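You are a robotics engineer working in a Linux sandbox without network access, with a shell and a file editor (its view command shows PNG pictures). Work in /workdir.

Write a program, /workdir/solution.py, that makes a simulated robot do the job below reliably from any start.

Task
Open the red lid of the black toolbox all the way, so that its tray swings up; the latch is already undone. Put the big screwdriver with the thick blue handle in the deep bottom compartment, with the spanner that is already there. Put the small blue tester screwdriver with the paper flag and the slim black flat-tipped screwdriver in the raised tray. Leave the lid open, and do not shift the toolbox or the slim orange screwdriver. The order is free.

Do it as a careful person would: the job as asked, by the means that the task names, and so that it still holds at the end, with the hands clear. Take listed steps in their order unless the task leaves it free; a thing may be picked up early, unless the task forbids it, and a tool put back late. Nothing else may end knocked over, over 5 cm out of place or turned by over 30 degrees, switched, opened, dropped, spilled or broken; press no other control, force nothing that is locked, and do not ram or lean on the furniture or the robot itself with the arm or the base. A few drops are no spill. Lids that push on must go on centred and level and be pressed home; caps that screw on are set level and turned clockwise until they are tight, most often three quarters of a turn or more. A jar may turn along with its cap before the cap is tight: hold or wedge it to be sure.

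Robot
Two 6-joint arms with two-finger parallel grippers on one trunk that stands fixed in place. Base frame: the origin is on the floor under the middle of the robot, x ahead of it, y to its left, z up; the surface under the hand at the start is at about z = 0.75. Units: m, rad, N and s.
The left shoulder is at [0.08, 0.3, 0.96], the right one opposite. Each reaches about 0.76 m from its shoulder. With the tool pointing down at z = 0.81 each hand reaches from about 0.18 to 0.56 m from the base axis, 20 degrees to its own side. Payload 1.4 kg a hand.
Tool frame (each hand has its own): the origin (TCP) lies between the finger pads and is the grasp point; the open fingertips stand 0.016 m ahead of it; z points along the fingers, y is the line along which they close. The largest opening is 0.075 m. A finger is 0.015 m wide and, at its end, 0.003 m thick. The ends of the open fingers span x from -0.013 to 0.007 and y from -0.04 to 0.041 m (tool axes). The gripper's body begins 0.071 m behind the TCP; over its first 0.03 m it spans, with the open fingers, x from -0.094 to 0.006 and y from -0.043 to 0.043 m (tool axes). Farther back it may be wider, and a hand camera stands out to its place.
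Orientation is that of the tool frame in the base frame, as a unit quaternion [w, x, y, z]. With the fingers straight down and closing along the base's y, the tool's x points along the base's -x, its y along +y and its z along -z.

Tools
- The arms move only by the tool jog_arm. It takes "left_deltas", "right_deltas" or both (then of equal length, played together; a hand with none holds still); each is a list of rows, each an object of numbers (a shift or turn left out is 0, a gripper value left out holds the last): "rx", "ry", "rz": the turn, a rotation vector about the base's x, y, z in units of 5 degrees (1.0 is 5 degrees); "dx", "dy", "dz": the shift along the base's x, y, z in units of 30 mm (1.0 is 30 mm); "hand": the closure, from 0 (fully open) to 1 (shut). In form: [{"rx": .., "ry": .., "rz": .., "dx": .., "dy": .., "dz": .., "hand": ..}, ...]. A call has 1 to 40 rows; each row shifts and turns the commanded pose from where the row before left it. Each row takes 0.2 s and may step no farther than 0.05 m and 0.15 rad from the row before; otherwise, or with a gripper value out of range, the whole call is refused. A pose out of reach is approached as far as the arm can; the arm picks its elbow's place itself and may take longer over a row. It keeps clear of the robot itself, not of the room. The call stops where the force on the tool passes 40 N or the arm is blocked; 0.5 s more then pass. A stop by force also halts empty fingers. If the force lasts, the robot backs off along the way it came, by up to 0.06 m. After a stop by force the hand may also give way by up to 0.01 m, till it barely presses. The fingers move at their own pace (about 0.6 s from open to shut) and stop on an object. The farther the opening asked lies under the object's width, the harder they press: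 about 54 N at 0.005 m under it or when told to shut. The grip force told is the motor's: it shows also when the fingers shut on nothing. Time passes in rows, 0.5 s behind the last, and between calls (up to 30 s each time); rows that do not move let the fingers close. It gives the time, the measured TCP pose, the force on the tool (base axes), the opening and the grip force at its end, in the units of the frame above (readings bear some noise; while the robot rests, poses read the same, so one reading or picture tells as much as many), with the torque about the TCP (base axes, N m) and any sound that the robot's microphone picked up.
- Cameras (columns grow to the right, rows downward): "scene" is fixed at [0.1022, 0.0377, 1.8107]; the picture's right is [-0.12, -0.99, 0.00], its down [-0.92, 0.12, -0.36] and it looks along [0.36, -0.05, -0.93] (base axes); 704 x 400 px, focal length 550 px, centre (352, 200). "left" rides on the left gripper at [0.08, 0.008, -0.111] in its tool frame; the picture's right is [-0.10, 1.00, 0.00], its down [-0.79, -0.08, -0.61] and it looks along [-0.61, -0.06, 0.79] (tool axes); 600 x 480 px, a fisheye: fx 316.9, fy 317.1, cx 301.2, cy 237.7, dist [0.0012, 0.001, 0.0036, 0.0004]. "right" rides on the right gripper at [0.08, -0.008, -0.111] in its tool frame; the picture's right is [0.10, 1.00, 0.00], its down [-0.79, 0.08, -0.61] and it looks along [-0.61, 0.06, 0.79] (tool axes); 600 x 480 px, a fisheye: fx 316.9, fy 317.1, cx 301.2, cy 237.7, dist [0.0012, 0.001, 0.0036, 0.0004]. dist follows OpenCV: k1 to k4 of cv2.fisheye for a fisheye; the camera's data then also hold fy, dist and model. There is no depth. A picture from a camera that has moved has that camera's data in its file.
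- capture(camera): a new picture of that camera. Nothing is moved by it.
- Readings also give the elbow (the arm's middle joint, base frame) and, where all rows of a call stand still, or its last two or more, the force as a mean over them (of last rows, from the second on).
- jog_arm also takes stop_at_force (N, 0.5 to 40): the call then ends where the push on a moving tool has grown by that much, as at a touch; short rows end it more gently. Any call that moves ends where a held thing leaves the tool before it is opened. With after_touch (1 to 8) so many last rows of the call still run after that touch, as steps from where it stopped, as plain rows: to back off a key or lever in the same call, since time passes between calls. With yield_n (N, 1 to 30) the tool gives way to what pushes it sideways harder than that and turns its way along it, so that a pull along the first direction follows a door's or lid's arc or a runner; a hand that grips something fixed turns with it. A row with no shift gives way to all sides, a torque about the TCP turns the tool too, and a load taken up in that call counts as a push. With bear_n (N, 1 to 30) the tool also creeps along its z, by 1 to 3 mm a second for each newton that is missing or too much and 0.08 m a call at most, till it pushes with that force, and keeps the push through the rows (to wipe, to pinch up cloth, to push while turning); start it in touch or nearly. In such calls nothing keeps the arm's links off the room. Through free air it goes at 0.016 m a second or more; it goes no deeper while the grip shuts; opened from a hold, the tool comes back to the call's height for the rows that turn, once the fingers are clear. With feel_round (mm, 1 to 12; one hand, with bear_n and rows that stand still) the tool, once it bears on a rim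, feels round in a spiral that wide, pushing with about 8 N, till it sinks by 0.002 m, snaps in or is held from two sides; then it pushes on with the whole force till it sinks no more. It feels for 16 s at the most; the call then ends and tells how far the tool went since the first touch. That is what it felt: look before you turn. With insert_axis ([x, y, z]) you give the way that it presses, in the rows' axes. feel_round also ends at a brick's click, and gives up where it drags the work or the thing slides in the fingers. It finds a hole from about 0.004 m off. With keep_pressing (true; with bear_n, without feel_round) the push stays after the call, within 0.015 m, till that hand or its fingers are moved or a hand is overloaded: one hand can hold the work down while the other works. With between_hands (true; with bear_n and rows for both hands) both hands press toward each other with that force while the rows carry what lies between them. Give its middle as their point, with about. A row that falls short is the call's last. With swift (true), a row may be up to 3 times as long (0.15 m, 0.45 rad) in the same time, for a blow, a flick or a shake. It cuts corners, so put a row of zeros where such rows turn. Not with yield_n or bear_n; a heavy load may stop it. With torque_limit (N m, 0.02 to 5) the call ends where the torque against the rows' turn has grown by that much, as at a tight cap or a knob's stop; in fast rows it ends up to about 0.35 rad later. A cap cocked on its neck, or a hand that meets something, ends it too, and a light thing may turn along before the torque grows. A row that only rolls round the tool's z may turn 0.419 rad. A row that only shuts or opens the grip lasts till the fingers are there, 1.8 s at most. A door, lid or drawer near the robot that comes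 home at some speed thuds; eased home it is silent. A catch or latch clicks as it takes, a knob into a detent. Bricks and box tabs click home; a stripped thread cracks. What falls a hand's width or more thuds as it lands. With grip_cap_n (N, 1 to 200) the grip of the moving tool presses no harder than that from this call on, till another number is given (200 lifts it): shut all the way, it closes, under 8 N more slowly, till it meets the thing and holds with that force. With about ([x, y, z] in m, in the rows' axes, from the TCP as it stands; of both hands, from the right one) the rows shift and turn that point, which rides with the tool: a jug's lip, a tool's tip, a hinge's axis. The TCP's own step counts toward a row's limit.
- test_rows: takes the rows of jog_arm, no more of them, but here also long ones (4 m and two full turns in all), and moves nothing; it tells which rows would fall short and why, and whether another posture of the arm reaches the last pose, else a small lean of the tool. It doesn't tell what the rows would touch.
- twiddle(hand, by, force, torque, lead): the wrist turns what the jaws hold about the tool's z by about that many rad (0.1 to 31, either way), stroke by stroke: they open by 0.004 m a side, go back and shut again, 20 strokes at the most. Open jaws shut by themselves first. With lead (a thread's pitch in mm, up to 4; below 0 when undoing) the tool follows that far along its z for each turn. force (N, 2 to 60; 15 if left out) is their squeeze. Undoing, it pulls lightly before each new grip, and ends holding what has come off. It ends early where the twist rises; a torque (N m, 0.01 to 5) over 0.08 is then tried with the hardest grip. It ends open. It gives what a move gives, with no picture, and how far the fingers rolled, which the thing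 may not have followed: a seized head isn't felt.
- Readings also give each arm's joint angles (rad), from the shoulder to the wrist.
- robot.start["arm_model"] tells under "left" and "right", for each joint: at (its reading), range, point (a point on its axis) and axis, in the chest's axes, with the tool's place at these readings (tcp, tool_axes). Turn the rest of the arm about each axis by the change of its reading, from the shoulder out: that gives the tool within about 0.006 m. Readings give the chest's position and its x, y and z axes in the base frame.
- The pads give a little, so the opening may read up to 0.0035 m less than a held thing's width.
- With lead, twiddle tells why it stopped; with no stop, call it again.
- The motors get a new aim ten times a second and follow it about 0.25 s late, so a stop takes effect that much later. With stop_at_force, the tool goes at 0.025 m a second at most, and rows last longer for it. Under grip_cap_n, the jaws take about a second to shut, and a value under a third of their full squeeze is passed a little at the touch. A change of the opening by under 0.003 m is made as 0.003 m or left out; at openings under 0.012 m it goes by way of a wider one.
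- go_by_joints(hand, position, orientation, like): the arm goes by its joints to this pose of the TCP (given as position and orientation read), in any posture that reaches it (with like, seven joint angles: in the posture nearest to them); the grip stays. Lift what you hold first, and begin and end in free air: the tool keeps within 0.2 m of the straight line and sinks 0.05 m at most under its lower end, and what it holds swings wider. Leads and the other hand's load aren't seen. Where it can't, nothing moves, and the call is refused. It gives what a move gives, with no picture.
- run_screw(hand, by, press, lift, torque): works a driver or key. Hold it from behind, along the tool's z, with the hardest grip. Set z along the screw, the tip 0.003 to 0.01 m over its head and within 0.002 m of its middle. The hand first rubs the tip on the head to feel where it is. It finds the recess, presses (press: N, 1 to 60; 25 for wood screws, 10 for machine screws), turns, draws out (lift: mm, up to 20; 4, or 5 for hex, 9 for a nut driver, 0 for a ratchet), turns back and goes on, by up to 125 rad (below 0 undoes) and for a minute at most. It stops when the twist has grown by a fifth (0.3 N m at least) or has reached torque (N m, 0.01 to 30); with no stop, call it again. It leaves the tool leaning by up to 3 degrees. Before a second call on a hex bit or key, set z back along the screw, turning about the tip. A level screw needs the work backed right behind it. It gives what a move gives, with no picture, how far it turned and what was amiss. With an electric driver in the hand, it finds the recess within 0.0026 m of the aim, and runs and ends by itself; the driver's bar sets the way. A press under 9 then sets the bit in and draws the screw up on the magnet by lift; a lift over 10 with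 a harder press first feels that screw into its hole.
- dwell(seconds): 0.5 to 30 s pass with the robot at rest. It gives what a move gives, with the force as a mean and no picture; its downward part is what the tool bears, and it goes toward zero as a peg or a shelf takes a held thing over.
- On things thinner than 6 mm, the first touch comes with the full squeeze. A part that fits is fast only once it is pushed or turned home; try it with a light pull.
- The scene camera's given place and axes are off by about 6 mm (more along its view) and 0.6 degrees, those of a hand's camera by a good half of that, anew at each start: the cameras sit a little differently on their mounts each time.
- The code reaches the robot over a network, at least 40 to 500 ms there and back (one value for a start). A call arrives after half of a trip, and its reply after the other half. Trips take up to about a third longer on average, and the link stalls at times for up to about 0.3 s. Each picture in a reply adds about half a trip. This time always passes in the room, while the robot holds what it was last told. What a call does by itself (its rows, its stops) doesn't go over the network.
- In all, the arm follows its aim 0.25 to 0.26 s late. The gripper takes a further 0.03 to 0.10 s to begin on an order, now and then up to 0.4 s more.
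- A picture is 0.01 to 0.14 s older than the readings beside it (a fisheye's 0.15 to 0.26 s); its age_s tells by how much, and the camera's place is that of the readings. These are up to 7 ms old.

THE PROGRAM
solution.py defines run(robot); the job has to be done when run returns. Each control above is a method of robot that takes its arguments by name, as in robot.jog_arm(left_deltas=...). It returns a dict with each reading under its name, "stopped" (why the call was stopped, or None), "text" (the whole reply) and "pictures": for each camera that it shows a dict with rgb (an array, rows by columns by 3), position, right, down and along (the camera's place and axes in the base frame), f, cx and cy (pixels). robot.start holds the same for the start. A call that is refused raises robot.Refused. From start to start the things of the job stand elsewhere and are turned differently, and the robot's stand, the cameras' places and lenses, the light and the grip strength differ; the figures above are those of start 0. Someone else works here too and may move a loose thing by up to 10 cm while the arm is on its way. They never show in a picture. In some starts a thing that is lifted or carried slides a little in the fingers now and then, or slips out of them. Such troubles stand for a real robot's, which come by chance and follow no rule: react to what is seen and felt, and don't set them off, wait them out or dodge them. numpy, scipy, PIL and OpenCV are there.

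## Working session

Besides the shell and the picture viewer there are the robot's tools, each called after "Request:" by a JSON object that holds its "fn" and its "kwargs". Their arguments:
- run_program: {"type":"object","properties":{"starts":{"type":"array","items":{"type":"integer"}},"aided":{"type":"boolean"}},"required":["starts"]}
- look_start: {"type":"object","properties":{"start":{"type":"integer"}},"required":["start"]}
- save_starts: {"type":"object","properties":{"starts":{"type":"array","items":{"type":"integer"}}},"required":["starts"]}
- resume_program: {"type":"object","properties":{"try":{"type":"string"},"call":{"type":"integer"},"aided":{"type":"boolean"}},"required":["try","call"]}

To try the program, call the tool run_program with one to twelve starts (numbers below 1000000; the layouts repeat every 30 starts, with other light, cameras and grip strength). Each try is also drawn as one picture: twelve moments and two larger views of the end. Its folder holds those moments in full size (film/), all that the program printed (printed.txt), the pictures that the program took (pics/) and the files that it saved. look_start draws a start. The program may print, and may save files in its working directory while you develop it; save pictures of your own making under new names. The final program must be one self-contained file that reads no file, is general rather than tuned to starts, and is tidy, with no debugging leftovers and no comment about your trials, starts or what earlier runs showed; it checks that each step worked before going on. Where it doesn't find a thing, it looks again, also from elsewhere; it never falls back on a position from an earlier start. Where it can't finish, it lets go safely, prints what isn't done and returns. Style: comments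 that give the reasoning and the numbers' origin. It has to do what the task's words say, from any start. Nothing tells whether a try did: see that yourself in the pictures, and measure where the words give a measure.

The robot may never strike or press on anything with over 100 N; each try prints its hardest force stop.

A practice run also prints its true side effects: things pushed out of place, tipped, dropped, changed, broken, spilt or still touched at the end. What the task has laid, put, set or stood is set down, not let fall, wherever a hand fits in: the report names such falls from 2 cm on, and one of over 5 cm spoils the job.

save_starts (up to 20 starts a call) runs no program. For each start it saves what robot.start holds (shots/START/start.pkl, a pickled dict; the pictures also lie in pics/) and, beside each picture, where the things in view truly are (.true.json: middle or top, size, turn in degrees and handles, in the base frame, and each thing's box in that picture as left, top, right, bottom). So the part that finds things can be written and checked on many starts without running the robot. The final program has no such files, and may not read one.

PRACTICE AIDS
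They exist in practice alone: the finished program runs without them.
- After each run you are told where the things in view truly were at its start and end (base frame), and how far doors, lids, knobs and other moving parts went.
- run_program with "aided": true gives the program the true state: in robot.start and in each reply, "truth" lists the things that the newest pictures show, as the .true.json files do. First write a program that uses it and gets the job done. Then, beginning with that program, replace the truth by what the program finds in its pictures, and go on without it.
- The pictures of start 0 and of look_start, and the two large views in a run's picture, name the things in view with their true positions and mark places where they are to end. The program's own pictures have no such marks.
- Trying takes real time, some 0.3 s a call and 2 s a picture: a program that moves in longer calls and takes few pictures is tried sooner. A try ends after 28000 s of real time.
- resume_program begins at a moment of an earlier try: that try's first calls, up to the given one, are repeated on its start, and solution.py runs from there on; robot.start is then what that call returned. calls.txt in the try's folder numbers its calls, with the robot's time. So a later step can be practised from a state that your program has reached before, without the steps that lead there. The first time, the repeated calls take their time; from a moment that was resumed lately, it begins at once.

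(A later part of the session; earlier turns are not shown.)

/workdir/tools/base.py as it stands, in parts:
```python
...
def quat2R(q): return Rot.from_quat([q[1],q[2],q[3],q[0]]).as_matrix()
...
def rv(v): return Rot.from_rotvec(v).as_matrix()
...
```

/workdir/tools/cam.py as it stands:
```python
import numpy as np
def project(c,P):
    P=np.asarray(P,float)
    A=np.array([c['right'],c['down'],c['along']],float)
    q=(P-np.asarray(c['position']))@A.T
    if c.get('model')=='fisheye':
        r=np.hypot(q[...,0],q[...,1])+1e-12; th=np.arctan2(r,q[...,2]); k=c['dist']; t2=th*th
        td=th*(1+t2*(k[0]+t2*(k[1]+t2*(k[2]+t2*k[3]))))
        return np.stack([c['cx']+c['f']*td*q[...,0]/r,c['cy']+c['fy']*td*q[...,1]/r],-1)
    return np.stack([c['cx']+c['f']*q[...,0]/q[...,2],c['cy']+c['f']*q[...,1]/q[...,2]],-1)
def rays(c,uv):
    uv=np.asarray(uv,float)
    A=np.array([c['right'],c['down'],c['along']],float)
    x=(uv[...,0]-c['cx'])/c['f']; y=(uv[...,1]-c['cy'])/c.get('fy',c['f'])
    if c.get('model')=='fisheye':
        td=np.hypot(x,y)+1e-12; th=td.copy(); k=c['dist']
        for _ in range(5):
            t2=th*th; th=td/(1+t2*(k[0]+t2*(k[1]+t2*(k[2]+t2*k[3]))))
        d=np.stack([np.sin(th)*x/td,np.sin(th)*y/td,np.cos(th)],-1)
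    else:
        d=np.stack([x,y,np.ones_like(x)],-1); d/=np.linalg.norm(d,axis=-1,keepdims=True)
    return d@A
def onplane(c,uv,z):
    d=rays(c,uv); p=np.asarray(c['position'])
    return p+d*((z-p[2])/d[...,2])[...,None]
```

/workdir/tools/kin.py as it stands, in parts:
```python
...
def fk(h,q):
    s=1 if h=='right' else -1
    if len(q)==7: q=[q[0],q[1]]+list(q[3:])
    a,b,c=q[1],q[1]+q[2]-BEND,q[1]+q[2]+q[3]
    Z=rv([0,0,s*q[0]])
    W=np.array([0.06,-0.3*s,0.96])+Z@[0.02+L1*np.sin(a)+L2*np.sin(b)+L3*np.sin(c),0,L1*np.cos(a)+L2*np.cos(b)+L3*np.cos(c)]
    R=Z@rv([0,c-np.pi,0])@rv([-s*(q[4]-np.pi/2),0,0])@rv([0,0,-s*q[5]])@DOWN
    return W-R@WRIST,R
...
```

View /workdir/pics/a.png

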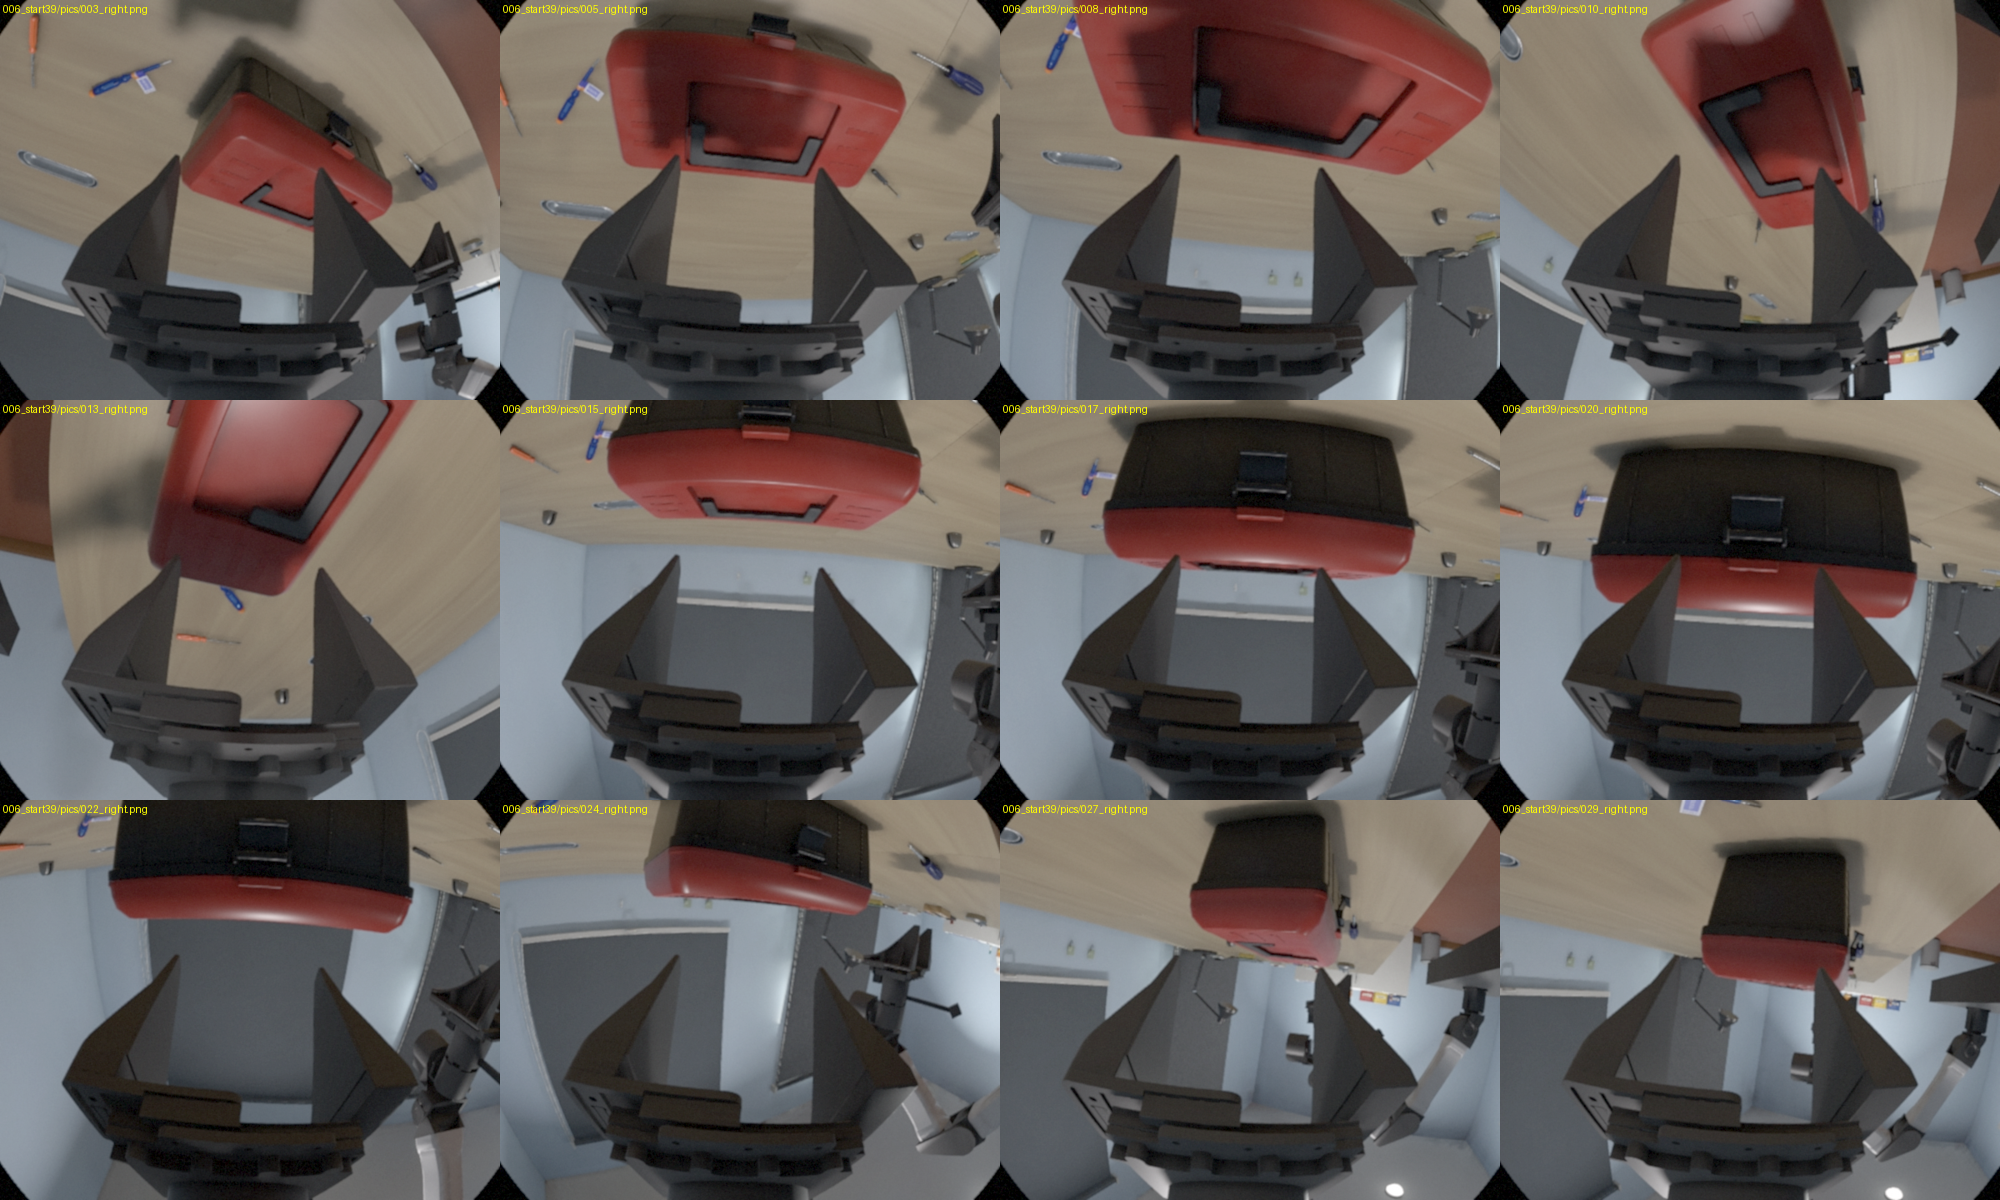

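```bash
cd /workdir; cat > tools/fit.py <<'E'
import numpy as np, cv2
from scipy.ndimage import map_coordinates
from scipy.optimize import least_squares
from cam import *
from base import *
def ring(a,b,r,z,n=5):
    t=np.linspace(0,np.pi/2,n); out=[]
    for k,(sx,sy) in enumerate(((1,1),(-1,1),(-1,-1),(1,-1))):
        u=t+k*np.pi/2
        out.append(np.c_[sx*(a-r)+r*np.cos(u),sy*(b-r)+r*np.sin(u),np.full(n,z)])
    return np.vstack(out)
def lidverts(s):
    a,b,r0,z1,i1,r1,z2,i2,r2,z3,i3,r3=s
    return np.vstack([ring(a,b,r0,0.095),ring(a-i1,b-i1,r1,z1),ring(a-i2,b-i2,r2,z2),ring(a-i3,b-i3,r3,z3)])
def hull_edges(V,eye):
    d=V-eye; ax=d.mean(0); ax/=np.linalg.norm(ax)
    e1=np.cross(ax,[0.1,0.9,0.2]); e1/=np.linalg.norm(e1); e2=np.cross(ax,e1)
    q=np.c_[d@e1,d@e2]/np.maximum(d@ax,1e-3)[:,None]
    i=cv2.convexHull(q.astype(np.float32),returnPoints=False).ravel()
    return i,np.roll(i,-1)
def moved(c,x):
    R=rv(x[3:6]); d=dict(c); d['position']=np.asarray(c['position'])+x[:3]
    for k in ('right','down','along'): d[k]=R@np.asarray(c[k])
    return d
def redness(rgb):
    f=cv2.GaussianBlur(rgb.astype(np.float32),(0,0),0.8)
    return f[...,0]-1.25*np.maximum(f[...,1],f[...,2]),(f[...,0]-np.maximum(f[...,1],f[...,2]))/(f[...,0]+6)
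def samples(c,V,gap=5):
    i,j=hull_edges(V,np.asarray(c['position']))
    L=np.linalg.norm(project(c,V[i])-project(c,V[j]),axis=1)
    cum=np.r_[0,np.cumsum(L)]; t=np.arange(gap/2,cum[-1],gap)
    k=np.searchsorted(cum,t)-1; w=(t-cum[k])/L[k]
    return i[k],j[k],w
def points(V,I): 
    i,j,w=I; return V[i]+(V[j]-V[i])*w[:,None]
def measure(c,ch,V,I,reach,free=None):
    P=points(V,I); uv=project(c,P)
    T=V[I[1]]-V[I[0]]; T/=np.linalg.norm(T,axis=1)[:,None]
    t=project(c,P+T*1e-4)-uv; t/=np.linalg.norm(t,axis=1)[:,None]
    n=np.c_[t[:,1],-t[:,0]]
    inner=project(c,P+(V.mean(0)-P)*0.02)-uv
    n*=-np.sign((n*inner).sum(1))[:,None]
    s=np.arange(-reach-3,reach+3.01,0.5)
    q=uv[:,None]+s[None,:,None]*n[:,None]
    lin,chroma=ch
    A=map_coordinates(lin,[q[...,1],q[...,0]],order=1,mode='nearest')
    C=map_coordinates(chroma,[q[...,1],q[...,0]],order=1,mode='nearest')
    k=6
    inside,outside=C[:,:-2*k],C[:,2*k:]
    step=A[:,k-3:-k-3]-A[:,k+3:-k+3]
    score=np.where((inside>0.38)&(outside<0.42)&(A[:,2*k:]<0.4*A[:,:-2*k]),step,0)
    b=score.argmax(1); r=np.arange(len(b))
    ok=(score[r,b]>4)&(b>0)&(b<score.shape[1]-1)
    w=b[:,None]+np.arange(2*k+1)
    prof=A[r[:,None],w]; hi=prof[:,:2].mean(1); lo=prof[:,-2:].mean(1)
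    off=s[b+k]+(np.clip((prof-lo[:,None])/np.maximum(hi-lo,1e-3)[:,None],0,1).sum(1)-k-0.5)*0.5
    hit=uv+off[:,None]*n
    H,W=lin.shape
    ok&=(hit[:,0]>4)&(hit[:,0]<W-5)&(hit[:,1]>4)&(hit[:,1]<H-5)
    if free is not None: ok&=free[np.clip(hit[:,1].astype(int),0,H-1),np.clip(hit[:,0].astype(int),0,W-1)]
    return tuple(a[ok] for a in I),hit[ok],n[ok]
def fingermask(c,p,R,w,pad=9):
    m=np.zeros(c['rgb'].shape[:2],np.uint8)
    def fill(P):
        P=np.array(P); Q=np.vstack([P[i]+(P[j]-P[i])*t for i in range(len(P)) for j in range(i) for t in (0,.25,.5,.75,1)])
        cv2.fillConvexPoly(m,cv2.convexHull(project(c,p+Q@R.T).astype(np.int32)),1)
    for s in (1,-1):
        fill([[x,s*(w/2+y),z] for x,y,z in [(0.007,0,0.016),(-0.005,0,0.016),(0.007,0.003,0.016),(0.007,0.023,-0.055),(0.007,0.023,-0.07),(0.007,0,-0.07),(-0.05,0,-0.045),(-0.07,0.02,-0.07),(-0.07,0,-0.06)]])
    fill([[x,y,z] for x in (0.007,-0.09) for y in (-0.045,0.045) for z in (-0.062,-0.1)])
    if pad: m=cv2.dilate(m,np.ones((2*pad+1,2*pad+1),np.uint8))
    yy,xx=np.mgrid[:480,:600]; m[np.hypot(xx-301,yy-238)>335]=1
    return m==0
def fitpose(c,V,free,x=None,reaches=(40,25,12,6,4),sig=(0.012,0.07)):
    ch=redness(c['rgb']); x=np.zeros(6) if x is None else x
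    for reach in reaches:
        cc=moved(c,x); I,hit,n=measure(cc,ch,V,samples(cc,V),reach,free); P=points(V,I)
        f=lambda x: np.r_[((project(moved(c,x),P)-hit)*n).sum(1)/max(1,reach/6),x[:3]/sig[0],x[3:]/sig[1]]
        r=least_squares(f,x,loss='soft_l1',x_scale=0.01); x=r.x
    return x,r,(I,hit,n)
def draw(c,V,hit=None,g=0.6):
    im=(255*(c['rgb']/255.)**g).astype(np.uint8).copy()
    for u in project(c,points(V,samples(c,V,3))):
        cv2.circle(im,(int(u[0]*16),int(u[1]*16)),0,(255,255,0),-1,cv2.LINE_AA,4)
    if hit is not None:
        for u in hit: cv2.circle(im,(int(u[0]*16),int(u[1]*16)),0,(0,255,255),-1,cv2.LINE_AA,4)
    return im
def tile(ims,out='pics/a.png',cols=4,size=(500,400)):
    W=np.zeros((size[1]*((len(ims)+cols-1)//cols),size[0]*cols,3),np.uint8)
    for i,im in enumerate(ims):
        k=min(size[0]/im.shape[1],size[1]/im.shape[0]); im=cv2.resize(im,None,fx=k,fy=k,interpolation=cv2.INTER_AREA if k<1 else cv2.INTER_CUBIC)[:size[1],:size[0]]
        W[(i//cols)*size[1]:,(i%cols)*size[0]:][:im.shape[0],:im.shape[1]]=im
    cv2.imwrite(out,W[...,::-1])
E
cat > tools/shape.py <<'E'
import sys,pickle
sys.path.insert(0,'tools')
from fit import *
from scipy.sparse import lil_matrix
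views=[]
for run,o,rng in (('006_start39',[0.484,0,0.75],range(26)),('006_start0',[0.539,-0.033,0.75],range(13)),('006_start12',[0.539,0.011,0.75],range(4))):
    L=pickle.load(open(f'runs/{run}/log.pkl','rb'))
    for k in rng:
        r=L[k]; h=list(r['pictures'])[0]; S=r['state']; c=r['pictures'][h]
        p,R=np.array(S[h+'_position']),quat2R(S[h+'_orientation'])
        views.append(dict(run=run,k=k,h=h,c=c,o=np.array(o),p=p,R=R,q=S[h+'_joint angles'],free=fingermask(c,p,R,0.075)))
s=np.array([0.073,0.138,0.012,0.113,0.002,0.012,0.127,0.007,0.012,0.132,0.013,0.012]); s0=s.copy()
for it in range(4):
    for v in views:
        v['x'],r,v['m']=fitpose(v['c'],lidverts(s)+v['o'],v['free'],v.get('x'),(40,25,12,6,5) if it==0 else (5,4))
    def f(z):
        V=lidverts(z[:12]); out=[(z[:12]-s0)/0.004]
        for k,v in enumerate(views):
            x=z[12+6*k:18+6*k]; I,hit,n=v['m']
            out+=[((project(moved(v['c'],x),points(V+v['o'],I))-hit)*n).sum(1),x[:3]/0.012,x[3:]/0.07]
        return np.concatenate(out)
    z=np.r_[s,np.concatenate([v['x'] for v in views])]
    J=lil_matrix((len(f(z)),len(z))); J[:,:12]=1; a=12
    for k,v in enumerate(views):
        m=len(v['m'][1])+6; J[a:a+m,12+6*k:18+6*k]=1; a+=m
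    r=least_squares(f,z,jac_sparsity=J,loss='soft_l1',f_scale=0.5,x_scale='jac',max_nfev=25,tr_options=dict(atol=1e-10,btol=1e-10))
    s=r.x[:12]
    for k,v in enumerate(views): v['x']=r.x[12+6*k:18+6*k]
    print(s*1e3,np.median(abs(r.fun)))
for v in views:
    x=v['x']; c=v['c']; tcp=np.asarray(c['position'])+x[:3]+rv(x[3:])@(v['p']-c['position'])-v['p']
    I,hit,n=v['m']; e=((project(moved(c,x),points(lidverts(s)+v['o'],I))-hit)*n).sum(1)
    print(v['run'],v['k'],v['h'],'cam',(x[:3]*1e3).round(1),'rot',np.degrees(x[3:]).round(2),'tcp',(tcp*1e3).round(1),len(hit),np.median(abs(e)).round(2),np.delete(v['q'],2).round(2))
pickle.dump((s,views),open('/tmp/views.pkl','wb'))
tile([draw(moved(v['c'],v['x']),lidverts(s)+v['o'],v['m'][1]) for v in views[:12]])
E
time python3 tools/shape.py
```

```text
[ 70.5119 138.4709  13.7038 114.7266   2.607   15.1198 125.428    6.9559  15.0124 132.6     14.0611  13.6576] 0.2481152551742824
[ 70.3814 138.5374  13.7504 116.5768   3.4094  14.0401 125.0701   7.2073  13.9282 132.8141  14.1091  12.9482] 0.23351873361627046
[ 70.2513 138.5185  13.7318 118.1307   3.917   13.2769 124.6837   7.2266  13.7895 132.7085  13.6481  13.247 ] 0.23283634211894158
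[ 70.2791 138.5251  13.7069 118.6602   4.2055  12.7858 124.8437   7.3383  14.2777 132.6698  13.665   12.9458] 0.22112322594306097
006_start39 0 right cam [ 3.8  4.6 -1.6] rot [ 1.8  -0.87 -0.11] tcp [5.1 6.8 1.8] 94 0.1 [ 0.44  0.18  1.67  0.96  1.54 -0.08]
006_start39 1 right cam [6.5 3.3 0.2] rot [ 3.47 -2.61  0.23] tcp [10.7  9.3  6. ] 152 0.1 [0.61 0.92 0.51 1.55 1.66 0.52]
006_start39 2 right cam [-0.1  1.4 -8.3] rot [1.2  0.37 0.7 ] tcp [-0.7  4.1 -8.7] 172 0.12 [0.61 0.73 0.98 0.98 1.85 0.47]
006_start39 3 right cam [-8.1  6.6 -6.2] rot [ 3.79 -4.8   0.38] tcp [-1.1 12.9  4.1] 122 0.42 [ 0.56  1.    0.4   1.55  1.56 -0.49]
006_start39 4 right cam [ 2.9 -0.1 -4.6] rot [ 0.36 -0.27 -0.45] tcp [ 2.6  0.1 -5. ] 117 0.37 [0.52 0.83 0.75 1.52 1.78 1.78]
006_start39 5 right cam [2.6 3.4 2.3] rot [ 1.79 -0.15  0.51] tcp [2.7 4.7 2.6] 141 0.24 [0.96 0.24 1.8  0.52 2.34 0.8 ]
006_start39 6 right cam [2.3 2.4 2.6] rot [ 1.63 -0.57  0.96] tcp [2.3 4.7 3.9] 141 0.3 [1.01 0.28 2.   0.3  2.36 0.84]
006_start39 7 right cam [0.8 4.  2.7] rot [ 1.61 -0.42  1.05] tcp [0.8 6.5 3.7] 102 0.27 [1.   0.37 2.06 0.13 2.36 0.82]
006_start39 8 right cam [-0.1  2.8  2.8] rot [ 1.25 -0.39  1.19] tcp [-0.4  4.1  3.6] 135 0.24 [ 1.22  0.31  2.37 -0.48  2.79  0.63]
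006_start39 9 right cam [12.   1.5  3.4] rot [ 1.53 -2.73  2.69] tcp [ 6.6  5.4 10.5] 108 0.34 [ 0.64 -0.48  2.92 -0.5   1.68  0.05]
006_start39 10 right cam [ -4.   10.3 -11.3] rot [ 4.38 -3.07 -0.78] tcp [-2.5  9.3  1.2] 69 0.38 [-0.08  0.15  2.03  0.5   0.72 -1.02]
006_start39 11 right cam [12.5  4.9  3.8] rot [ 1.25 -1.71  3.56] tcp [4.4 7.7 8. ] 74 0.17 [-0.08  0.31  2.04  0.34  0.72 -1.02]
006_start39 12 right cam [ 4.4 -0.8 -4.2] rot [ 1.57 -1.46  0.26] tcp [ 6.9  2.3 -1.7] 48 0.09 [0.14 0.31 1.77 0.91 1.66 0.18]
006_start39 13 left cam [-9.5  1.1 -3.1] rot [-2.28 -3.04 -1.2 ] tcp [-6.9 -3.9  4.5] 91 0.1 [ 0.43  0.17  1.69  0.95  1.54 -0.08]
006_start39 14 left cam [-37.7  24.6 -87.1] rot [ -5.   -26.76  -2.24] tcp [ -7.4  14.3 -32. ] 104 0.11 [0.61 0.94 0.5  1.55 1.66 0.52]
006_start39 15 left cam [-15.4  -0.7 -11.8] rot [-1.57 -1.44 -1.63] tcp [-14.5  -5.8  -8.1] 171 0.21 [0.62 0.73 0.99 0.97 1.86 0.47]
006_start39 16 left cam [ 5.2  4.4 10.8] rot [-7.58 -5.64 -1.27] tcp [12.2 -8.7 27.5] 116 0.34 [ 0.56  1.04  0.38  1.57  1.56 -0.49]
006_start39 17 left cam [ -9.7 -11.4   0.8] rot [-2.19 -1.7  -1.18] tcp [ -5.  -15.9  -1.4] 112 0.14 [0.51 0.83 0.75 1.53 1.78 1.83]
006_start39 18 left cam [-14.4 -12.1  -3.7] rot [-2.06 -1.09 -0.75] tcp [-14.3 -13.9  -1.4] 131 0.19 [0.96 0.24 1.8  0.54 2.35 0.86]
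006_start39 19 left cam [-14.  -14.3  -3.9] rot [-1.87 -1.13 -0.09] tcp [-14.  -14.5  -1.5] 134 0.17 [1.01 0.28 2.01 0.3  2.37 0.91]
006_start39 20 left cam [-17.   -2.3  -0.7] rot [-2.06 -0.1  -2.67] tcp [-16.7  -8.6  -0.7] 88 0.32 [0.99 0.38 2.06 0.14 2.37 0.89]
006_start39 21 left cam [-14.   -7.2   5.2] rot [-1.65  1.42 -1.29] tcp [-12.4  -8.4   1.8] 64 0.31 [ 1.21  0.32  2.37 -0.46  2.8   0.7 ]
006_start39 22 left cam [-6.4 -0.9  1.4] rot [-1.22 -3.41 -1.82] tcp [-10.9  -3.6   9.4] 106 0.11 [ 0.64 -0.48  2.92 -0.51  1.69  0.11]
006_start39 23 left cam [ -4.3   1.8 -15.5] rot [-3.49 -6.13  0.18] tcp [-4.5  2.3 -2. ] 64 0.31 [-0.08  0.16  2.03  0.5   0.73 -0.97]
006_start39 24 left cam [15.4 11.7  2.1] rot [-0.05 -5.13 -4.93] tcp [4.2 7.5 6.5] 70 0.2 [-0.08  0.31  2.04  0.32  0.73 -0.97]
006_start39 25 left cam [-13.9  47.7  16.1] rot [-6.71 -0.27 -5.29] tcp [-13.7  27.4  16.8] 49 0.26 [0.14 0.32 1.77 0.91 1.67 0.22]
006_start0 0 right cam [ 5.1 -2.5  2.8] rot [-1.12  1.08  1.21] tcp [ 2.3 -2.1 -0.2] 92 0.15 [ 0.29  0.32  1.49  1.    1.5  -0.21]
006_start0 1 right cam [ 4.4 -2.5  0.6] rot [-1.41  0.98  1.29] tcp [ 2.2 -2.5 -1.7] 135 0.1 [0.47 0.95 0.45 1.52 1.63 0.31]
006_start0 2 right cam [ 1.3 -1.5 -0.1] rot [-2.    0.84  0.71] tcp [ 0.2 -1.8 -2.8] 152 0.09 [0.47 0.75 0.95 0.92 1.78 0.26]
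006_start0 3 right cam [-3.4  1.7 -1.2] rot [-1.66 -0.3   0.89] tcp [-4.3  0.1 -3.3] 127 0.6 [ 0.42  1.06  0.28  1.52  1.52 -0.52]
006_start0 4 right cam [-0.2 -2.8 -1.4] rot [-1.16  1.12  1.63] tcp [-1.  -1.4 -2.9] 159 0.14 [0.41 1.03 0.37 1.5  1.79 0.74]
006_start0 5 right cam [ 4.3 -3.1  1. ] rot [-2.64  0.39  0.96] tcp [ 2.8 -2.5 -3.3] 109 0.27 [ 0.81  0.18  1.94  0.21  2.11 -0.33]
006_start0 6 right cam [ 4.6 -2.6  2.2] rot [-2.78  0.29  0.49] tcp [ 3.8 -2.9 -2.1] 108 0.31 [ 0.85  0.24  2.16 -0.05  2.14 -0.3 ]
006_start0 7 right cam [ 5.8 -4.9  1. ] rot [-2.72  0.04  1.65] tcp [ 3.5 -2.9 -2.7] 139 0.35 [ 0.84  0.35  2.19 -0.22  2.14 -0.31]
006_start0 8 right cam [-28.5  93.    0.2] rot [ -5.91  -1.41 -17.31] tcp [-10.9  59.1  -3. ] 85 0.54 [ 1.03  0.35  2.52 -0.98  2.48 -0.57]
006_start0 9 right cam [2.7 0.3 0.7] rot [-1.88 -0.07  0.64] tcp [ 1.3  1.  -3.5] 88 0.36 [ 0.3  -0.34  2.92 -0.61  1.19 -0.98]
006_start0 10 right cam [-15.4   8.6 -19.6] rot [ 3.72 -1.86 -2.87] tcp [ -8.1  10.3 -11.2] 74 0.41 [-0.18  0.23  2.    0.64  0.61 -2.05]
006_start0 11 right cam [ 2.2  5.4 -4.1] rot [ 0.66 -0.47  0.68] tcp [ 0.8  5.4 -2.6] 76 0.39 [-0.18  0.39  2.    0.46  0.61 -2.04]
006_start0 12 right cam [-1.1  0.1 -0.7] rot [-0.24  0.28  0.6 ] tcp [-2.3  0.4 -1.3] 17 0.11 [ 0.13  0.32  1.78  0.84  1.61 -0.68]
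006_start12 0 right cam [14.5 -7.  -0.9] rot [-2.72  2.28  3.43] tcp [ 7.5 -5.5 -7.4] 87 0.14 [ 0.39  0.37  1.43  1.01  1.53 -0.11]
006_start12 1 right cam [  3.8 -16.5 -15.5] rot [-5.78  6.73  3.48] tcp [ -8.1 -18.8 -30.9] 135 0.08 [0.53 0.99 0.36 1.42 1.63 0.31]
006_start12 2 right cam [ 13.  -10.3  -1.8] rot [-4.49  3.66  3.1 ] tcp [  8.   -8.  -11.8] 132 0.07 [0.53 0.77 0.92 0.93 1.79 0.25]
006_start12 3 right cam [ 52.2 -49.4 -48.5] rot [10.11 14.9   8.63] tcp [ 19.4 -30.6 -42.6] 80 0.4 [ 0.47  1.03  0.32  1.35  1.51 -0.55]
real	0m5.069s
user	0m4.923s
sys	0m0.309s
```

View /workdir/pics/a.png

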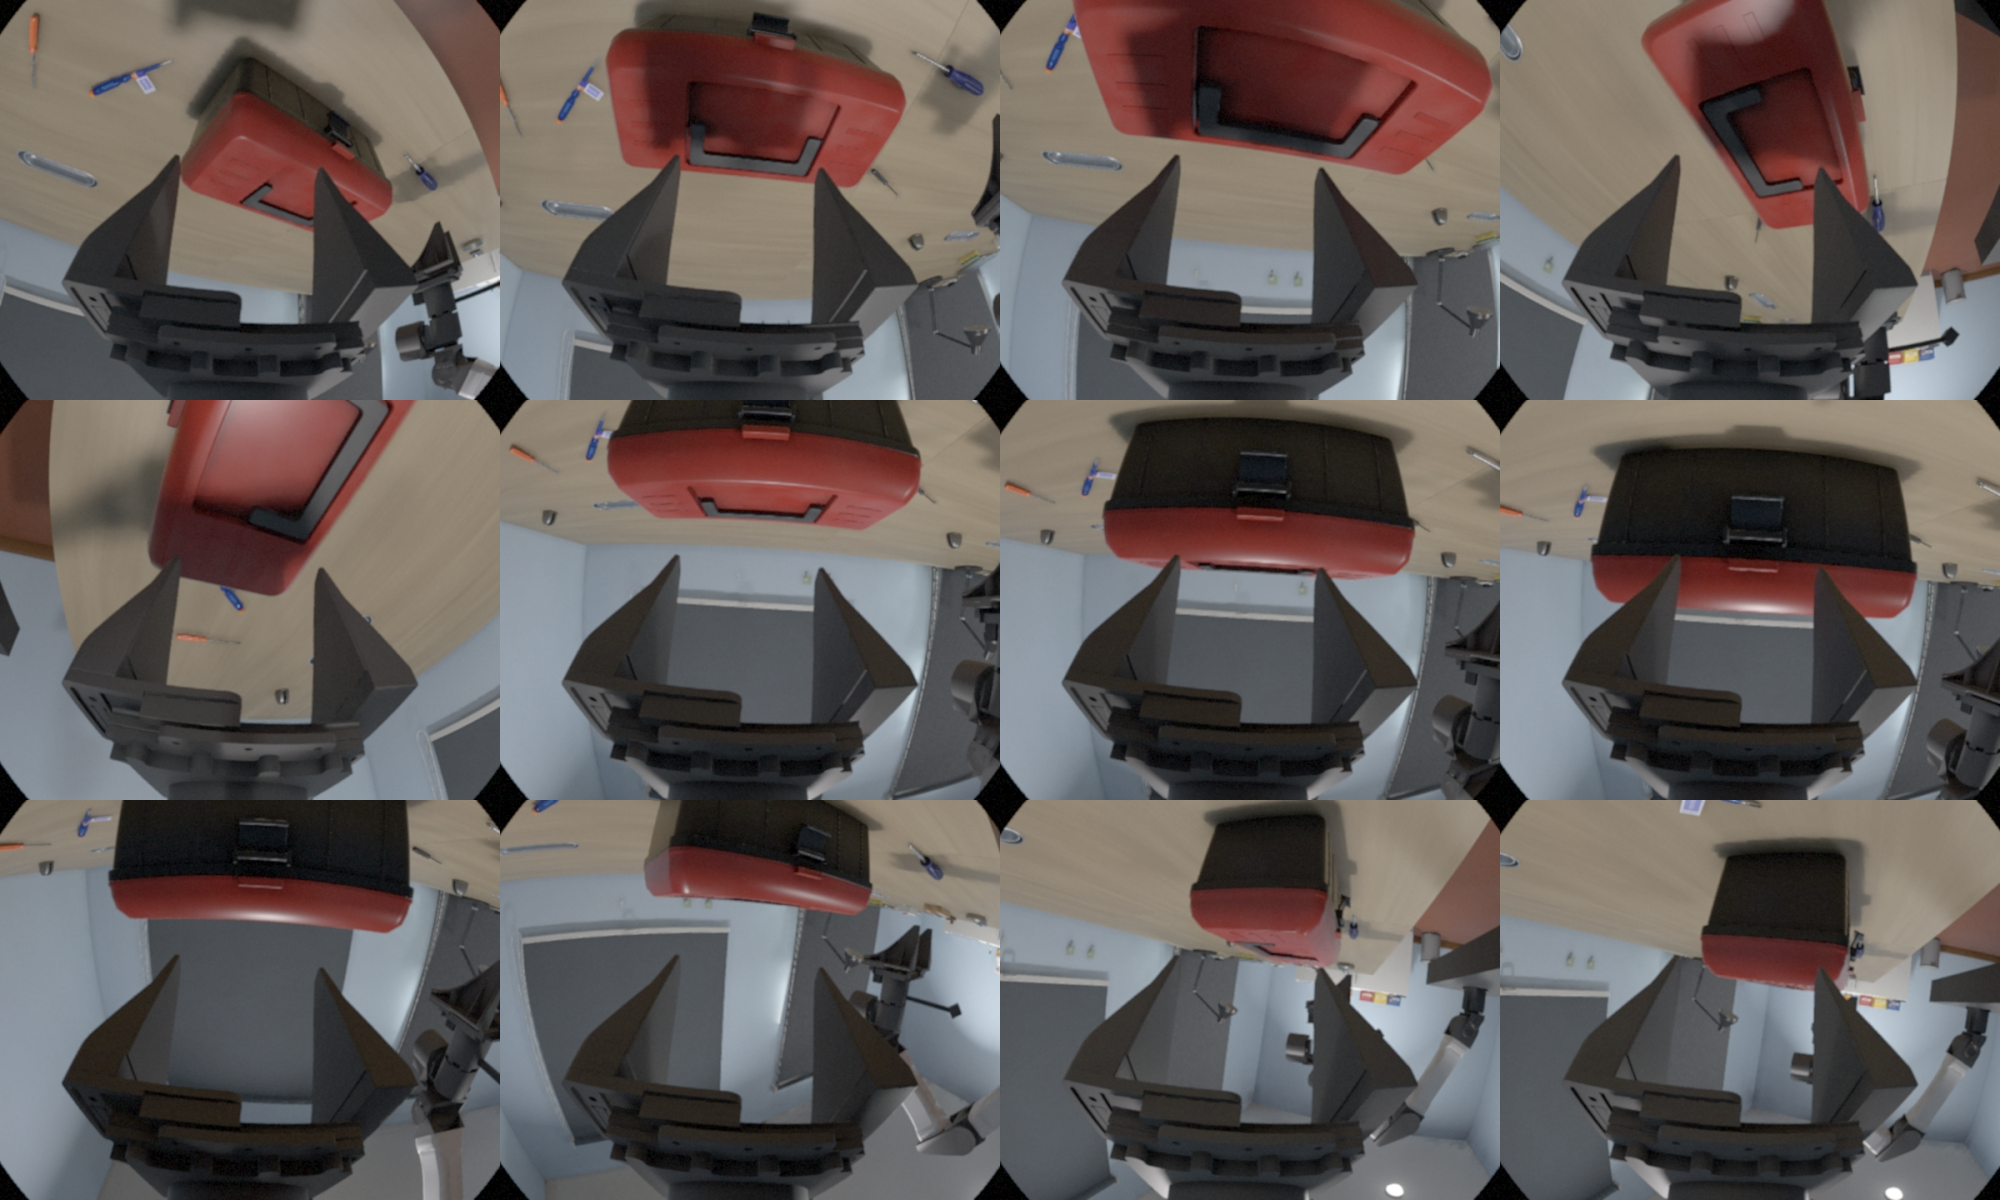

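```bash
cd /workdir; sed -i 's/cv2.circle(im,(int(u\[0\]\*16),int(u\[1\]\*16)),0,/cv2.circle(im,(int(u[0]*16),int(u[1]*16)),10,/' tools/fit.py; cat > tools/shape2.py <<'E'
import sys,pickle
sys.path.insert(0,'tools')
from fit import *
from kin import *
s,views=pickle.load(open('/tmp/views.pkl','rb'))
groups={}
for v in views: groups.setdefault((v['run'],v['h']),[]).append(v)
def cam(v,g,slack=np.zeros(6)):
    q=np.delete(v['q'],2); p0,R0=fk(v['h'],q); p1,R1=fk(v['h'],q+g[:6]+slack)
    D=R1@R0.T; c=v['c']
    pos=p1+(v['p']-p0)+D@(np.asarray(c['position'])-v['p'])+R1@g[6:9]
    return moved(c,np.r_[pos-c['position'],Rot.from_matrix(R1@rv(g[9:12])@R1.T@D).as_rotvec()])
sig=np.r_[[0.03]*6,[0.002]*3,[0.005]*3]
G={k:np.zeros(12) for k in groups}
for v in views: v['sl']=np.zeros(6)
s0=s.copy()
def solve(k,reach,sl):
    V=lidverts(s); vs=groups[k]
    for v in vs:
        cc=cam(v,G[k],v['sl']); v.setdefault('ch',redness(v['c']['rgb']))
        v['m']=measure(cc,v['ch'],V+v['o'],samples(cc,V+v['o']),reach,v['free']); v['P']=points(V+v['o'],v['m'][0])
    def res(v,g,x): return ((project(cam(v,g,x),v['P'])-v['m'][1])*v['m'][2]).sum(1)/max(1,reach/6)
    r=least_squares(lambda g: np.concatenate([g/sig]+[res(v,g,v['sl']) for v in vs]),G[k],loss='soft_l1',x_scale=0.01); G[k]=r.x
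    if sl:
        for v in vs:
            v['sl']=least_squares(lambda x: np.r_[x/sl,res(v,G[k],x)],v['sl'],loss='soft_l1',x_scale=0.01).x
    for v in vs: v['e']=res(v,G[k],v['sl'])
for k in groups:
    for reach in (40,25,12,8,6): solve(k,reach,0)
    print(k,np.degrees(G[k][:6]).round(2),G[k][6:9]*1e3,np.degrees(G[k][9:]).round(2),[np.median(abs(v['e'])).round(1).item() for v in groups[k]])
for it in range(3):
    for k in groups: solve(k,5,0.002)
    cams=[(v,cam(v,G[k],v['sl'])) for k in groups for v in groups[k]]
    s=least_squares(lambda z: np.concatenate([(z-s0)/0.002]+[((project(c,points(lidverts(z)+v['o'],v['m'][0]))-v['m'][1])*v['m'][2]).sum(1) for v,c in cams]),s,loss='soft_l1',x_scale=0.001).x
    print(s*1e3)
for k in groups:
    print(k,np.degrees(G[k][:6]).round(2),G[k][6:9]*1e3,np.degrees(G[k][9:]).round(2))
    for v in groups[k]:
        c=cam(v,G[k],v['sl']); c0=cam(v,G[k])
        print('   ',v['k'],np.degrees(v['sl']).round(2),np.median(abs(v['e'])).round(2),((c['position']-c0['position'])*1e3).round(1),((c['position']-v['c']['position'])*1e3).round(1))
tile([draw(c,lidverts(s)+v['o']) for v,c in cams[13:25]])
pickle.dump((s,[(v,c) for v,c in cams]),open('/tmp/cams.pkl','wb'))
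E
time python3 tools/shape2.py
```

```text
('006_start39', 'right') [ 0.53 -0.04  0.85 -2.67 -1.4  -0.45] [-6.252  -3.6654  1.9003] [ 0.26 -0.52  0.  ] [2.6, 3.8, 2.4, 2.9, 1.2, 2.0, 1.5, 0.3, 2.2, 3.2, 0.6, 0.6, 0.7]
('006_start39', 'left') [ 1.29  0.23  1.42 -5.43 -1.78 -1.42] [ 2.8794  6.7965 -9.0726] [-1.16  0.1  -0.07] [5.0, 3.7, 3.3, 1.2, 1.0, 0.7, 0.8, 1.5, 2.3, 1.3, 0.3, 0.5, 1.7]
('006_start0', 'right') [-0.24  0.68 -0.53  1.12 -0.1  -2.04] [-3.7497  1.0751 -0.8565] [0.29 0.17 0.11] [1.1, 1.8, 0.5, 1.4, 0.6, 0.6, 1.4, 0.7, 0.9, 2.5, 0.6, 0.5, 1.0]
('006_start12', 'right') [  1.75   7.97 -19.25  16.86   5.53  -1.9 ] [  2.1656 -10.1326  34.2979] [-4.49 -0.15 -0.18] [1.1, 1.4, 0.4, 0.4]
[ 70.2709 138.4936  13.7495 119.0939   4.304   12.2809 125.1197   7.5324  13.6174 132.6341  13.6209  13.094 ]
[ 70.2799 138.4578  13.5999 119.3096   4.3209  12.3245 124.9595   7.412   12.9179 132.5968  13.6219  12.57  ]
[ 70.2868 138.4351  13.3694 119.2719   4.3009  12.1509 123.8971   6.6454  13.067  132.5931  13.6521  12.36  ]
('006_start39', 'right') [ 0.5  -0.12  0.75 -2.54 -1.47 -0.49] [-4.1674 -2.8866  2.2259] [ 0.36 -0.8   0.08]
    0 [-0.21 -0.31  0.11  1.05 -0.07  0.91] 0.16 [-4.3 -0.9  2. ] [ 4.9  3.6 -4.1]
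    1 [-0.08 -0.62 -0.69 -0.19 -0.18  0.9 ] 0.17 [-0.   1.6  5.7] [6.3 5.1 0.5]
    2 [ 0.31  0.06  0.64  0.5  -0.07 -0.02] 0.2 [-4.1 -0.1 -2.4] [ 2.2  3.7 -5.2]
    3 [-0.2  -0.91  0.01  0.66 -0.61  0.93] 0.44 [-4.2 -1.7  6. ] [ 4.7  8.2 -1.2]
    4 [-0.68  0.14  0.34  0.14  0.05  0.16] 0.43 [ 3.6 -4.7 -2.9] [ 2.  -2.6 -3.4]
    5 [-0.31 -0.14  0.02  0.52 -0.3   0.56] 0.37 [ 0.1 -1.1  0.5] [2.4 1.8 1. ]
    6 [-0.15 -0.2  -0.02  0.2  -0.02 -0.04] 0.33 [ 0.6 -0.8  1.2] [2.2 1.5 1.9]
    7 [ 0.15 -0.08  0.02  0.05  0.03 -0.03] 0.3 [-0.8  0.2  0.4] [0.7 2.3 1.5]
    8 [ 0.02  0.24 -0.03  0.04 -0.12 -0.1 ] 0.24 [-0.4 -0.4 -1.2] [-0.8  0.8  2.4]
    9 [ 0.11 -0.01 -0.27 -0.   -0.04 -0.29] 0.37 [1.3 0.7 1.4] [7.4 3.7 4.8]
    10 [ 0.49  0.03  0.21  0.08 -0.04  0.05] 0.48 [-1.   3.1 -1.3] [10.3 11.  -0.9]
    11 [ 0.98 -0.    0.1   0.32  0.14  0.02] 0.34 [-0.9  5.9 -0.6] [10.  14.   0.1]
    12 [-0.24 -0.04  0.26  0.06 -0.31  0.05] 0.22 [-1.1 -0.8 -0.4] [ 6.4 -0.8 -7.3]
('006_start39', 'left') [ 1.2   0.6   1.22 -5.34 -1.8  -1.18] [  2.8839   6.6242 -10.7553] [-1.2  -0.16 -0.05]
    13 [-0.02 -0.53  0.12  1.64 -0.32  0.05] 0.58 [-5.2  2.2  3.6] [ 2.8  1.9 -0.8]
    14 [-0.6  -0.2  -0.41 -0.45  0.1   0.42] 0.66 [3.7 1.4 1.6] [ 4.2 -3.8 -2.3]
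    15 [ 0.06 -0.14 -0.22 -0.08 -0.14  0.01] 0.25 [ 0.2 -0.9  1.8] [-2.9 -6.6 -1.9]
    16 [ 0.12 -0.01 -0.06 -0.1  -0.07  0.39] 0.51 [-0.9 -1.3 -0. ] [ 11.6 -10.   -6.2]
    17 [-0.81  0.03  0.22  0.49  0.06  0.05] 0.28 [ 3.8  6.  -1.7] [ -5.  -11.5   2.9]
    18 [ 0.05 -0.22  0.22  0.13  0.12  0.59] 0.4 [-0.8 -0.2  0.1] [-14.   -7.3  -2.4]
    19 [ 0.04  0.    0.05 -0.09  0.23  0.14] 0.37 [ 0.2 -0.3 -0.3] [-14.5  -5.4  -2.3]
    20 [ 0.28  0.04  0.06  0.03 -0.04 -0.01] 0.39 [-1.8 -0.3 -0.5] [-17.1  -4.8  -2.2]
    21 [-0.97 -2.25 -0.13  3.45 -2.71 -0.16] 0.58 [-0.   5.4  8.1] [-17.9   2.6   4.7]
    22 [ 0.42 -0.05 -0.07 -0.02 -0.05 -0.15] 0.15 [-0.2 -1.1  0.5] [-2.2  3.5  0.5]
    23 [ 0.5   0.03  0.25  0.01 -0.1  -0.07] 0.41 [-0.6 -3.1 -1.4] [16.9  0.4 -3.8]
    24 [ 0.11 -0.01  0.12 -0.02 -0.02 -0.3 ] 0.3 [ 0.1 -0.5 -0.4] [16.4  2.4 -2.4]
    25 [-0.13  0.    0.02 -0.   -0.03  0.02] 0.36 [ 0.   0.5 -0.1] [ 2.6  0.9 -4. ]
('006_start0', 'right') [-0.26  0.69 -0.59  1.25 -0.09 -1.87] [-3.8294  0.8541 -0.4589] [ 0.29  0.08 -0.06]
    0 [-0.14  0.04 -0.06 -0.08 -0.    0.1 ] 0.16 [ 0.5 -0.4 -0.1] [ 4.7 -2.7  1.8]
    1 [-0.03  0.03 -0.05 -0.25  0.03  0.09] 0.16 [ 0.7  0.4 -0.4] [ 4.5 -4.2  0. ]
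    2 [ 0.07  0.12 -0.01 -0.13  0.04  0.25] 0.14 [ 0.1  1.1 -1. ] [ 3.1 -3.7  0.1]
    3 [0.09 0.01 0.06 0.16 0.06 0.51] 0.65 [-1.5  0.9 -0.1] [ 2.  -0.2 -0.1]
    4 [ 0.4   0.08 -0.02 -0.25 -0.06  0.23] 0.17 [-0.7  3.4 -0.7] [ 0.9 -3.2 -0.6]
    5 [-0.14  0.12  0.01  0.    0.04 -0.12] 0.29 [ 0.6 -0.8 -0.4] [ 3.6 -1.2  3.1]
    6 [-0.21  0.03  0.03  0.01  0.28 -0.04] 0.43 [ 0.4 -1.3  0.1] [ 3.4 -1.7  3.6]
    7 [ 0.04  0.    0.05 -0.02  0.18 -0.1 ] 0.43 [-0.2 -0.3  0.1] [ 2.6 -0.9  3.3]
    8 [-0.38  0.06 -0.11  0.05 -0.04 -0.26] 0.37 [ 1.5 -1.3  0.4] [ 2.9 -1.1  3.8]
    9 [ 0.03  0.16  0.04  0.07  0.04 -0.15] 0.31 [-0.3 -0.2 -0.7] [0.1 0.4 1.8]
    10 [ 0.15  0.06 -0.1  -0.07  0.08 -0.  ] 0.49 [0.9 0.8 0.4] [-0.4  1.9  1. ]
    11 [ 0.17  0.6  -0.64 -0.1  -0.19  0.09] 0.39 [ 3.2  1.1 -0.8] [ 1.7  2.1 -0.6]
    12 [-0.02 -0.06 -0.11 -0.05 -0.    0.02] 0.13 [ 0.4 -0.   0.6] [ 4.7 -0.5  2. ]
('006_start12', 'right') [  1.41   7.73 -19.13  16.77   4.83  -2.36] [ 2.618  -6.6902 34.2816] [-3.75 -0.05  0.01]
    0 [-0.16 -0.44  0.07  0.5  -0.11  0.21] 0.55 [-2.4 -1.3  2.6] [19.4 -3.6 13.6]
    1 [-0.08  0.02  0.   -0.02  0.08 -0.77] 0.17 [ 1.  -2.1 -0. ] [-11.  -21.6 -16.7]
    2 [ 0.04  0.09 -0.03 -0.14 -0.1   0.04] 0.1 [ 0.3  0.8 -0.7] [ 12.2 -10.8  -3.1]
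    3 [ 0.03  0.06  0.02 -0.03 -0.01 -0.19] 0.3 [ 0.4  0.2 -0.4] [ -5.6 -10.2 -10.9]
real	0m8.695s
user	0m13.652s
sys	0m0.602s
```

```bash
cd /workdir; cat >> tools/fit.py <<'E'
def rect(c,o,u,v,U,V,s=4000,g=0.5,grid=0.01):
    a=np.arange(U[0],U[1],1/s); b=np.arange(V[0],V[1],1/s)
    P=np.array(o)+a[None,:,None]*np.array(u)+b[:,None,None]*np.array(v)
    uv=project(c,P).astype(np.float32)
    im=(255*(cv2.remap(c['rgb'],uv[...,0],uv[...,1],cv2.INTER_CUBIC)/255.)**g).astype(np.uint8).copy()
    for x in np.arange(np.ceil(U[0]/grid),U[1]/grid):
        X=min(int((x*grid-U[0])*s),im.shape[1]-1); im[::4,X]=(255,255,0); cv2.putText(im,str(int(round(x*grid*1000))),(X+2,12),0,0.35,(0,255,255))
    for y in np.arange(np.ceil(V[0]/grid),V[1]/grid):
        Y=min(int((y*grid-V[0])*s),im.shape[0]-1); im[Y,::4]=(255,255,0); cv2.putText(im,str(int(round(y*grid*1000))),(2,Y-2),0,0.35,(0,255,255))
    return im
E
cat > /tmp/a.py <<'E'
import sys,pickle
sys.path.insert(0,'tools')
from fit import *
s,cams=pickle.load(open('/tmp/cams.pkl','rb'))
ims=[]
for k in (6,7,19,20):
    v,c=cams[k]; ims.append(rect(c,v['o']+[-0.077,0,0],[0,-1,0],[0,0,-1],(-0.035,0.035),(-0.115,-0.045),7000))
for k in (1,5,14,18):
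    v,c=cams[k]; ims.append(rect(c,v['o']+[0,0,0.1025],[0,-1,0],[-1,0,0],(-0.035,0.035),(0.04,0.11),7000))
for k in (10,11,23,24):
    v,c=cams[k]; ims.append(rect(c,v['o']+[0,-0.015 if k<13 else 0.015,0],[1,0,0],[0,0,-1],(-0.11,-0.04),(-0.115,-0.045),7000))
tile(ims,size=(490,490))
E
python3 /tmp/a.py
```

```text
(no output)
```

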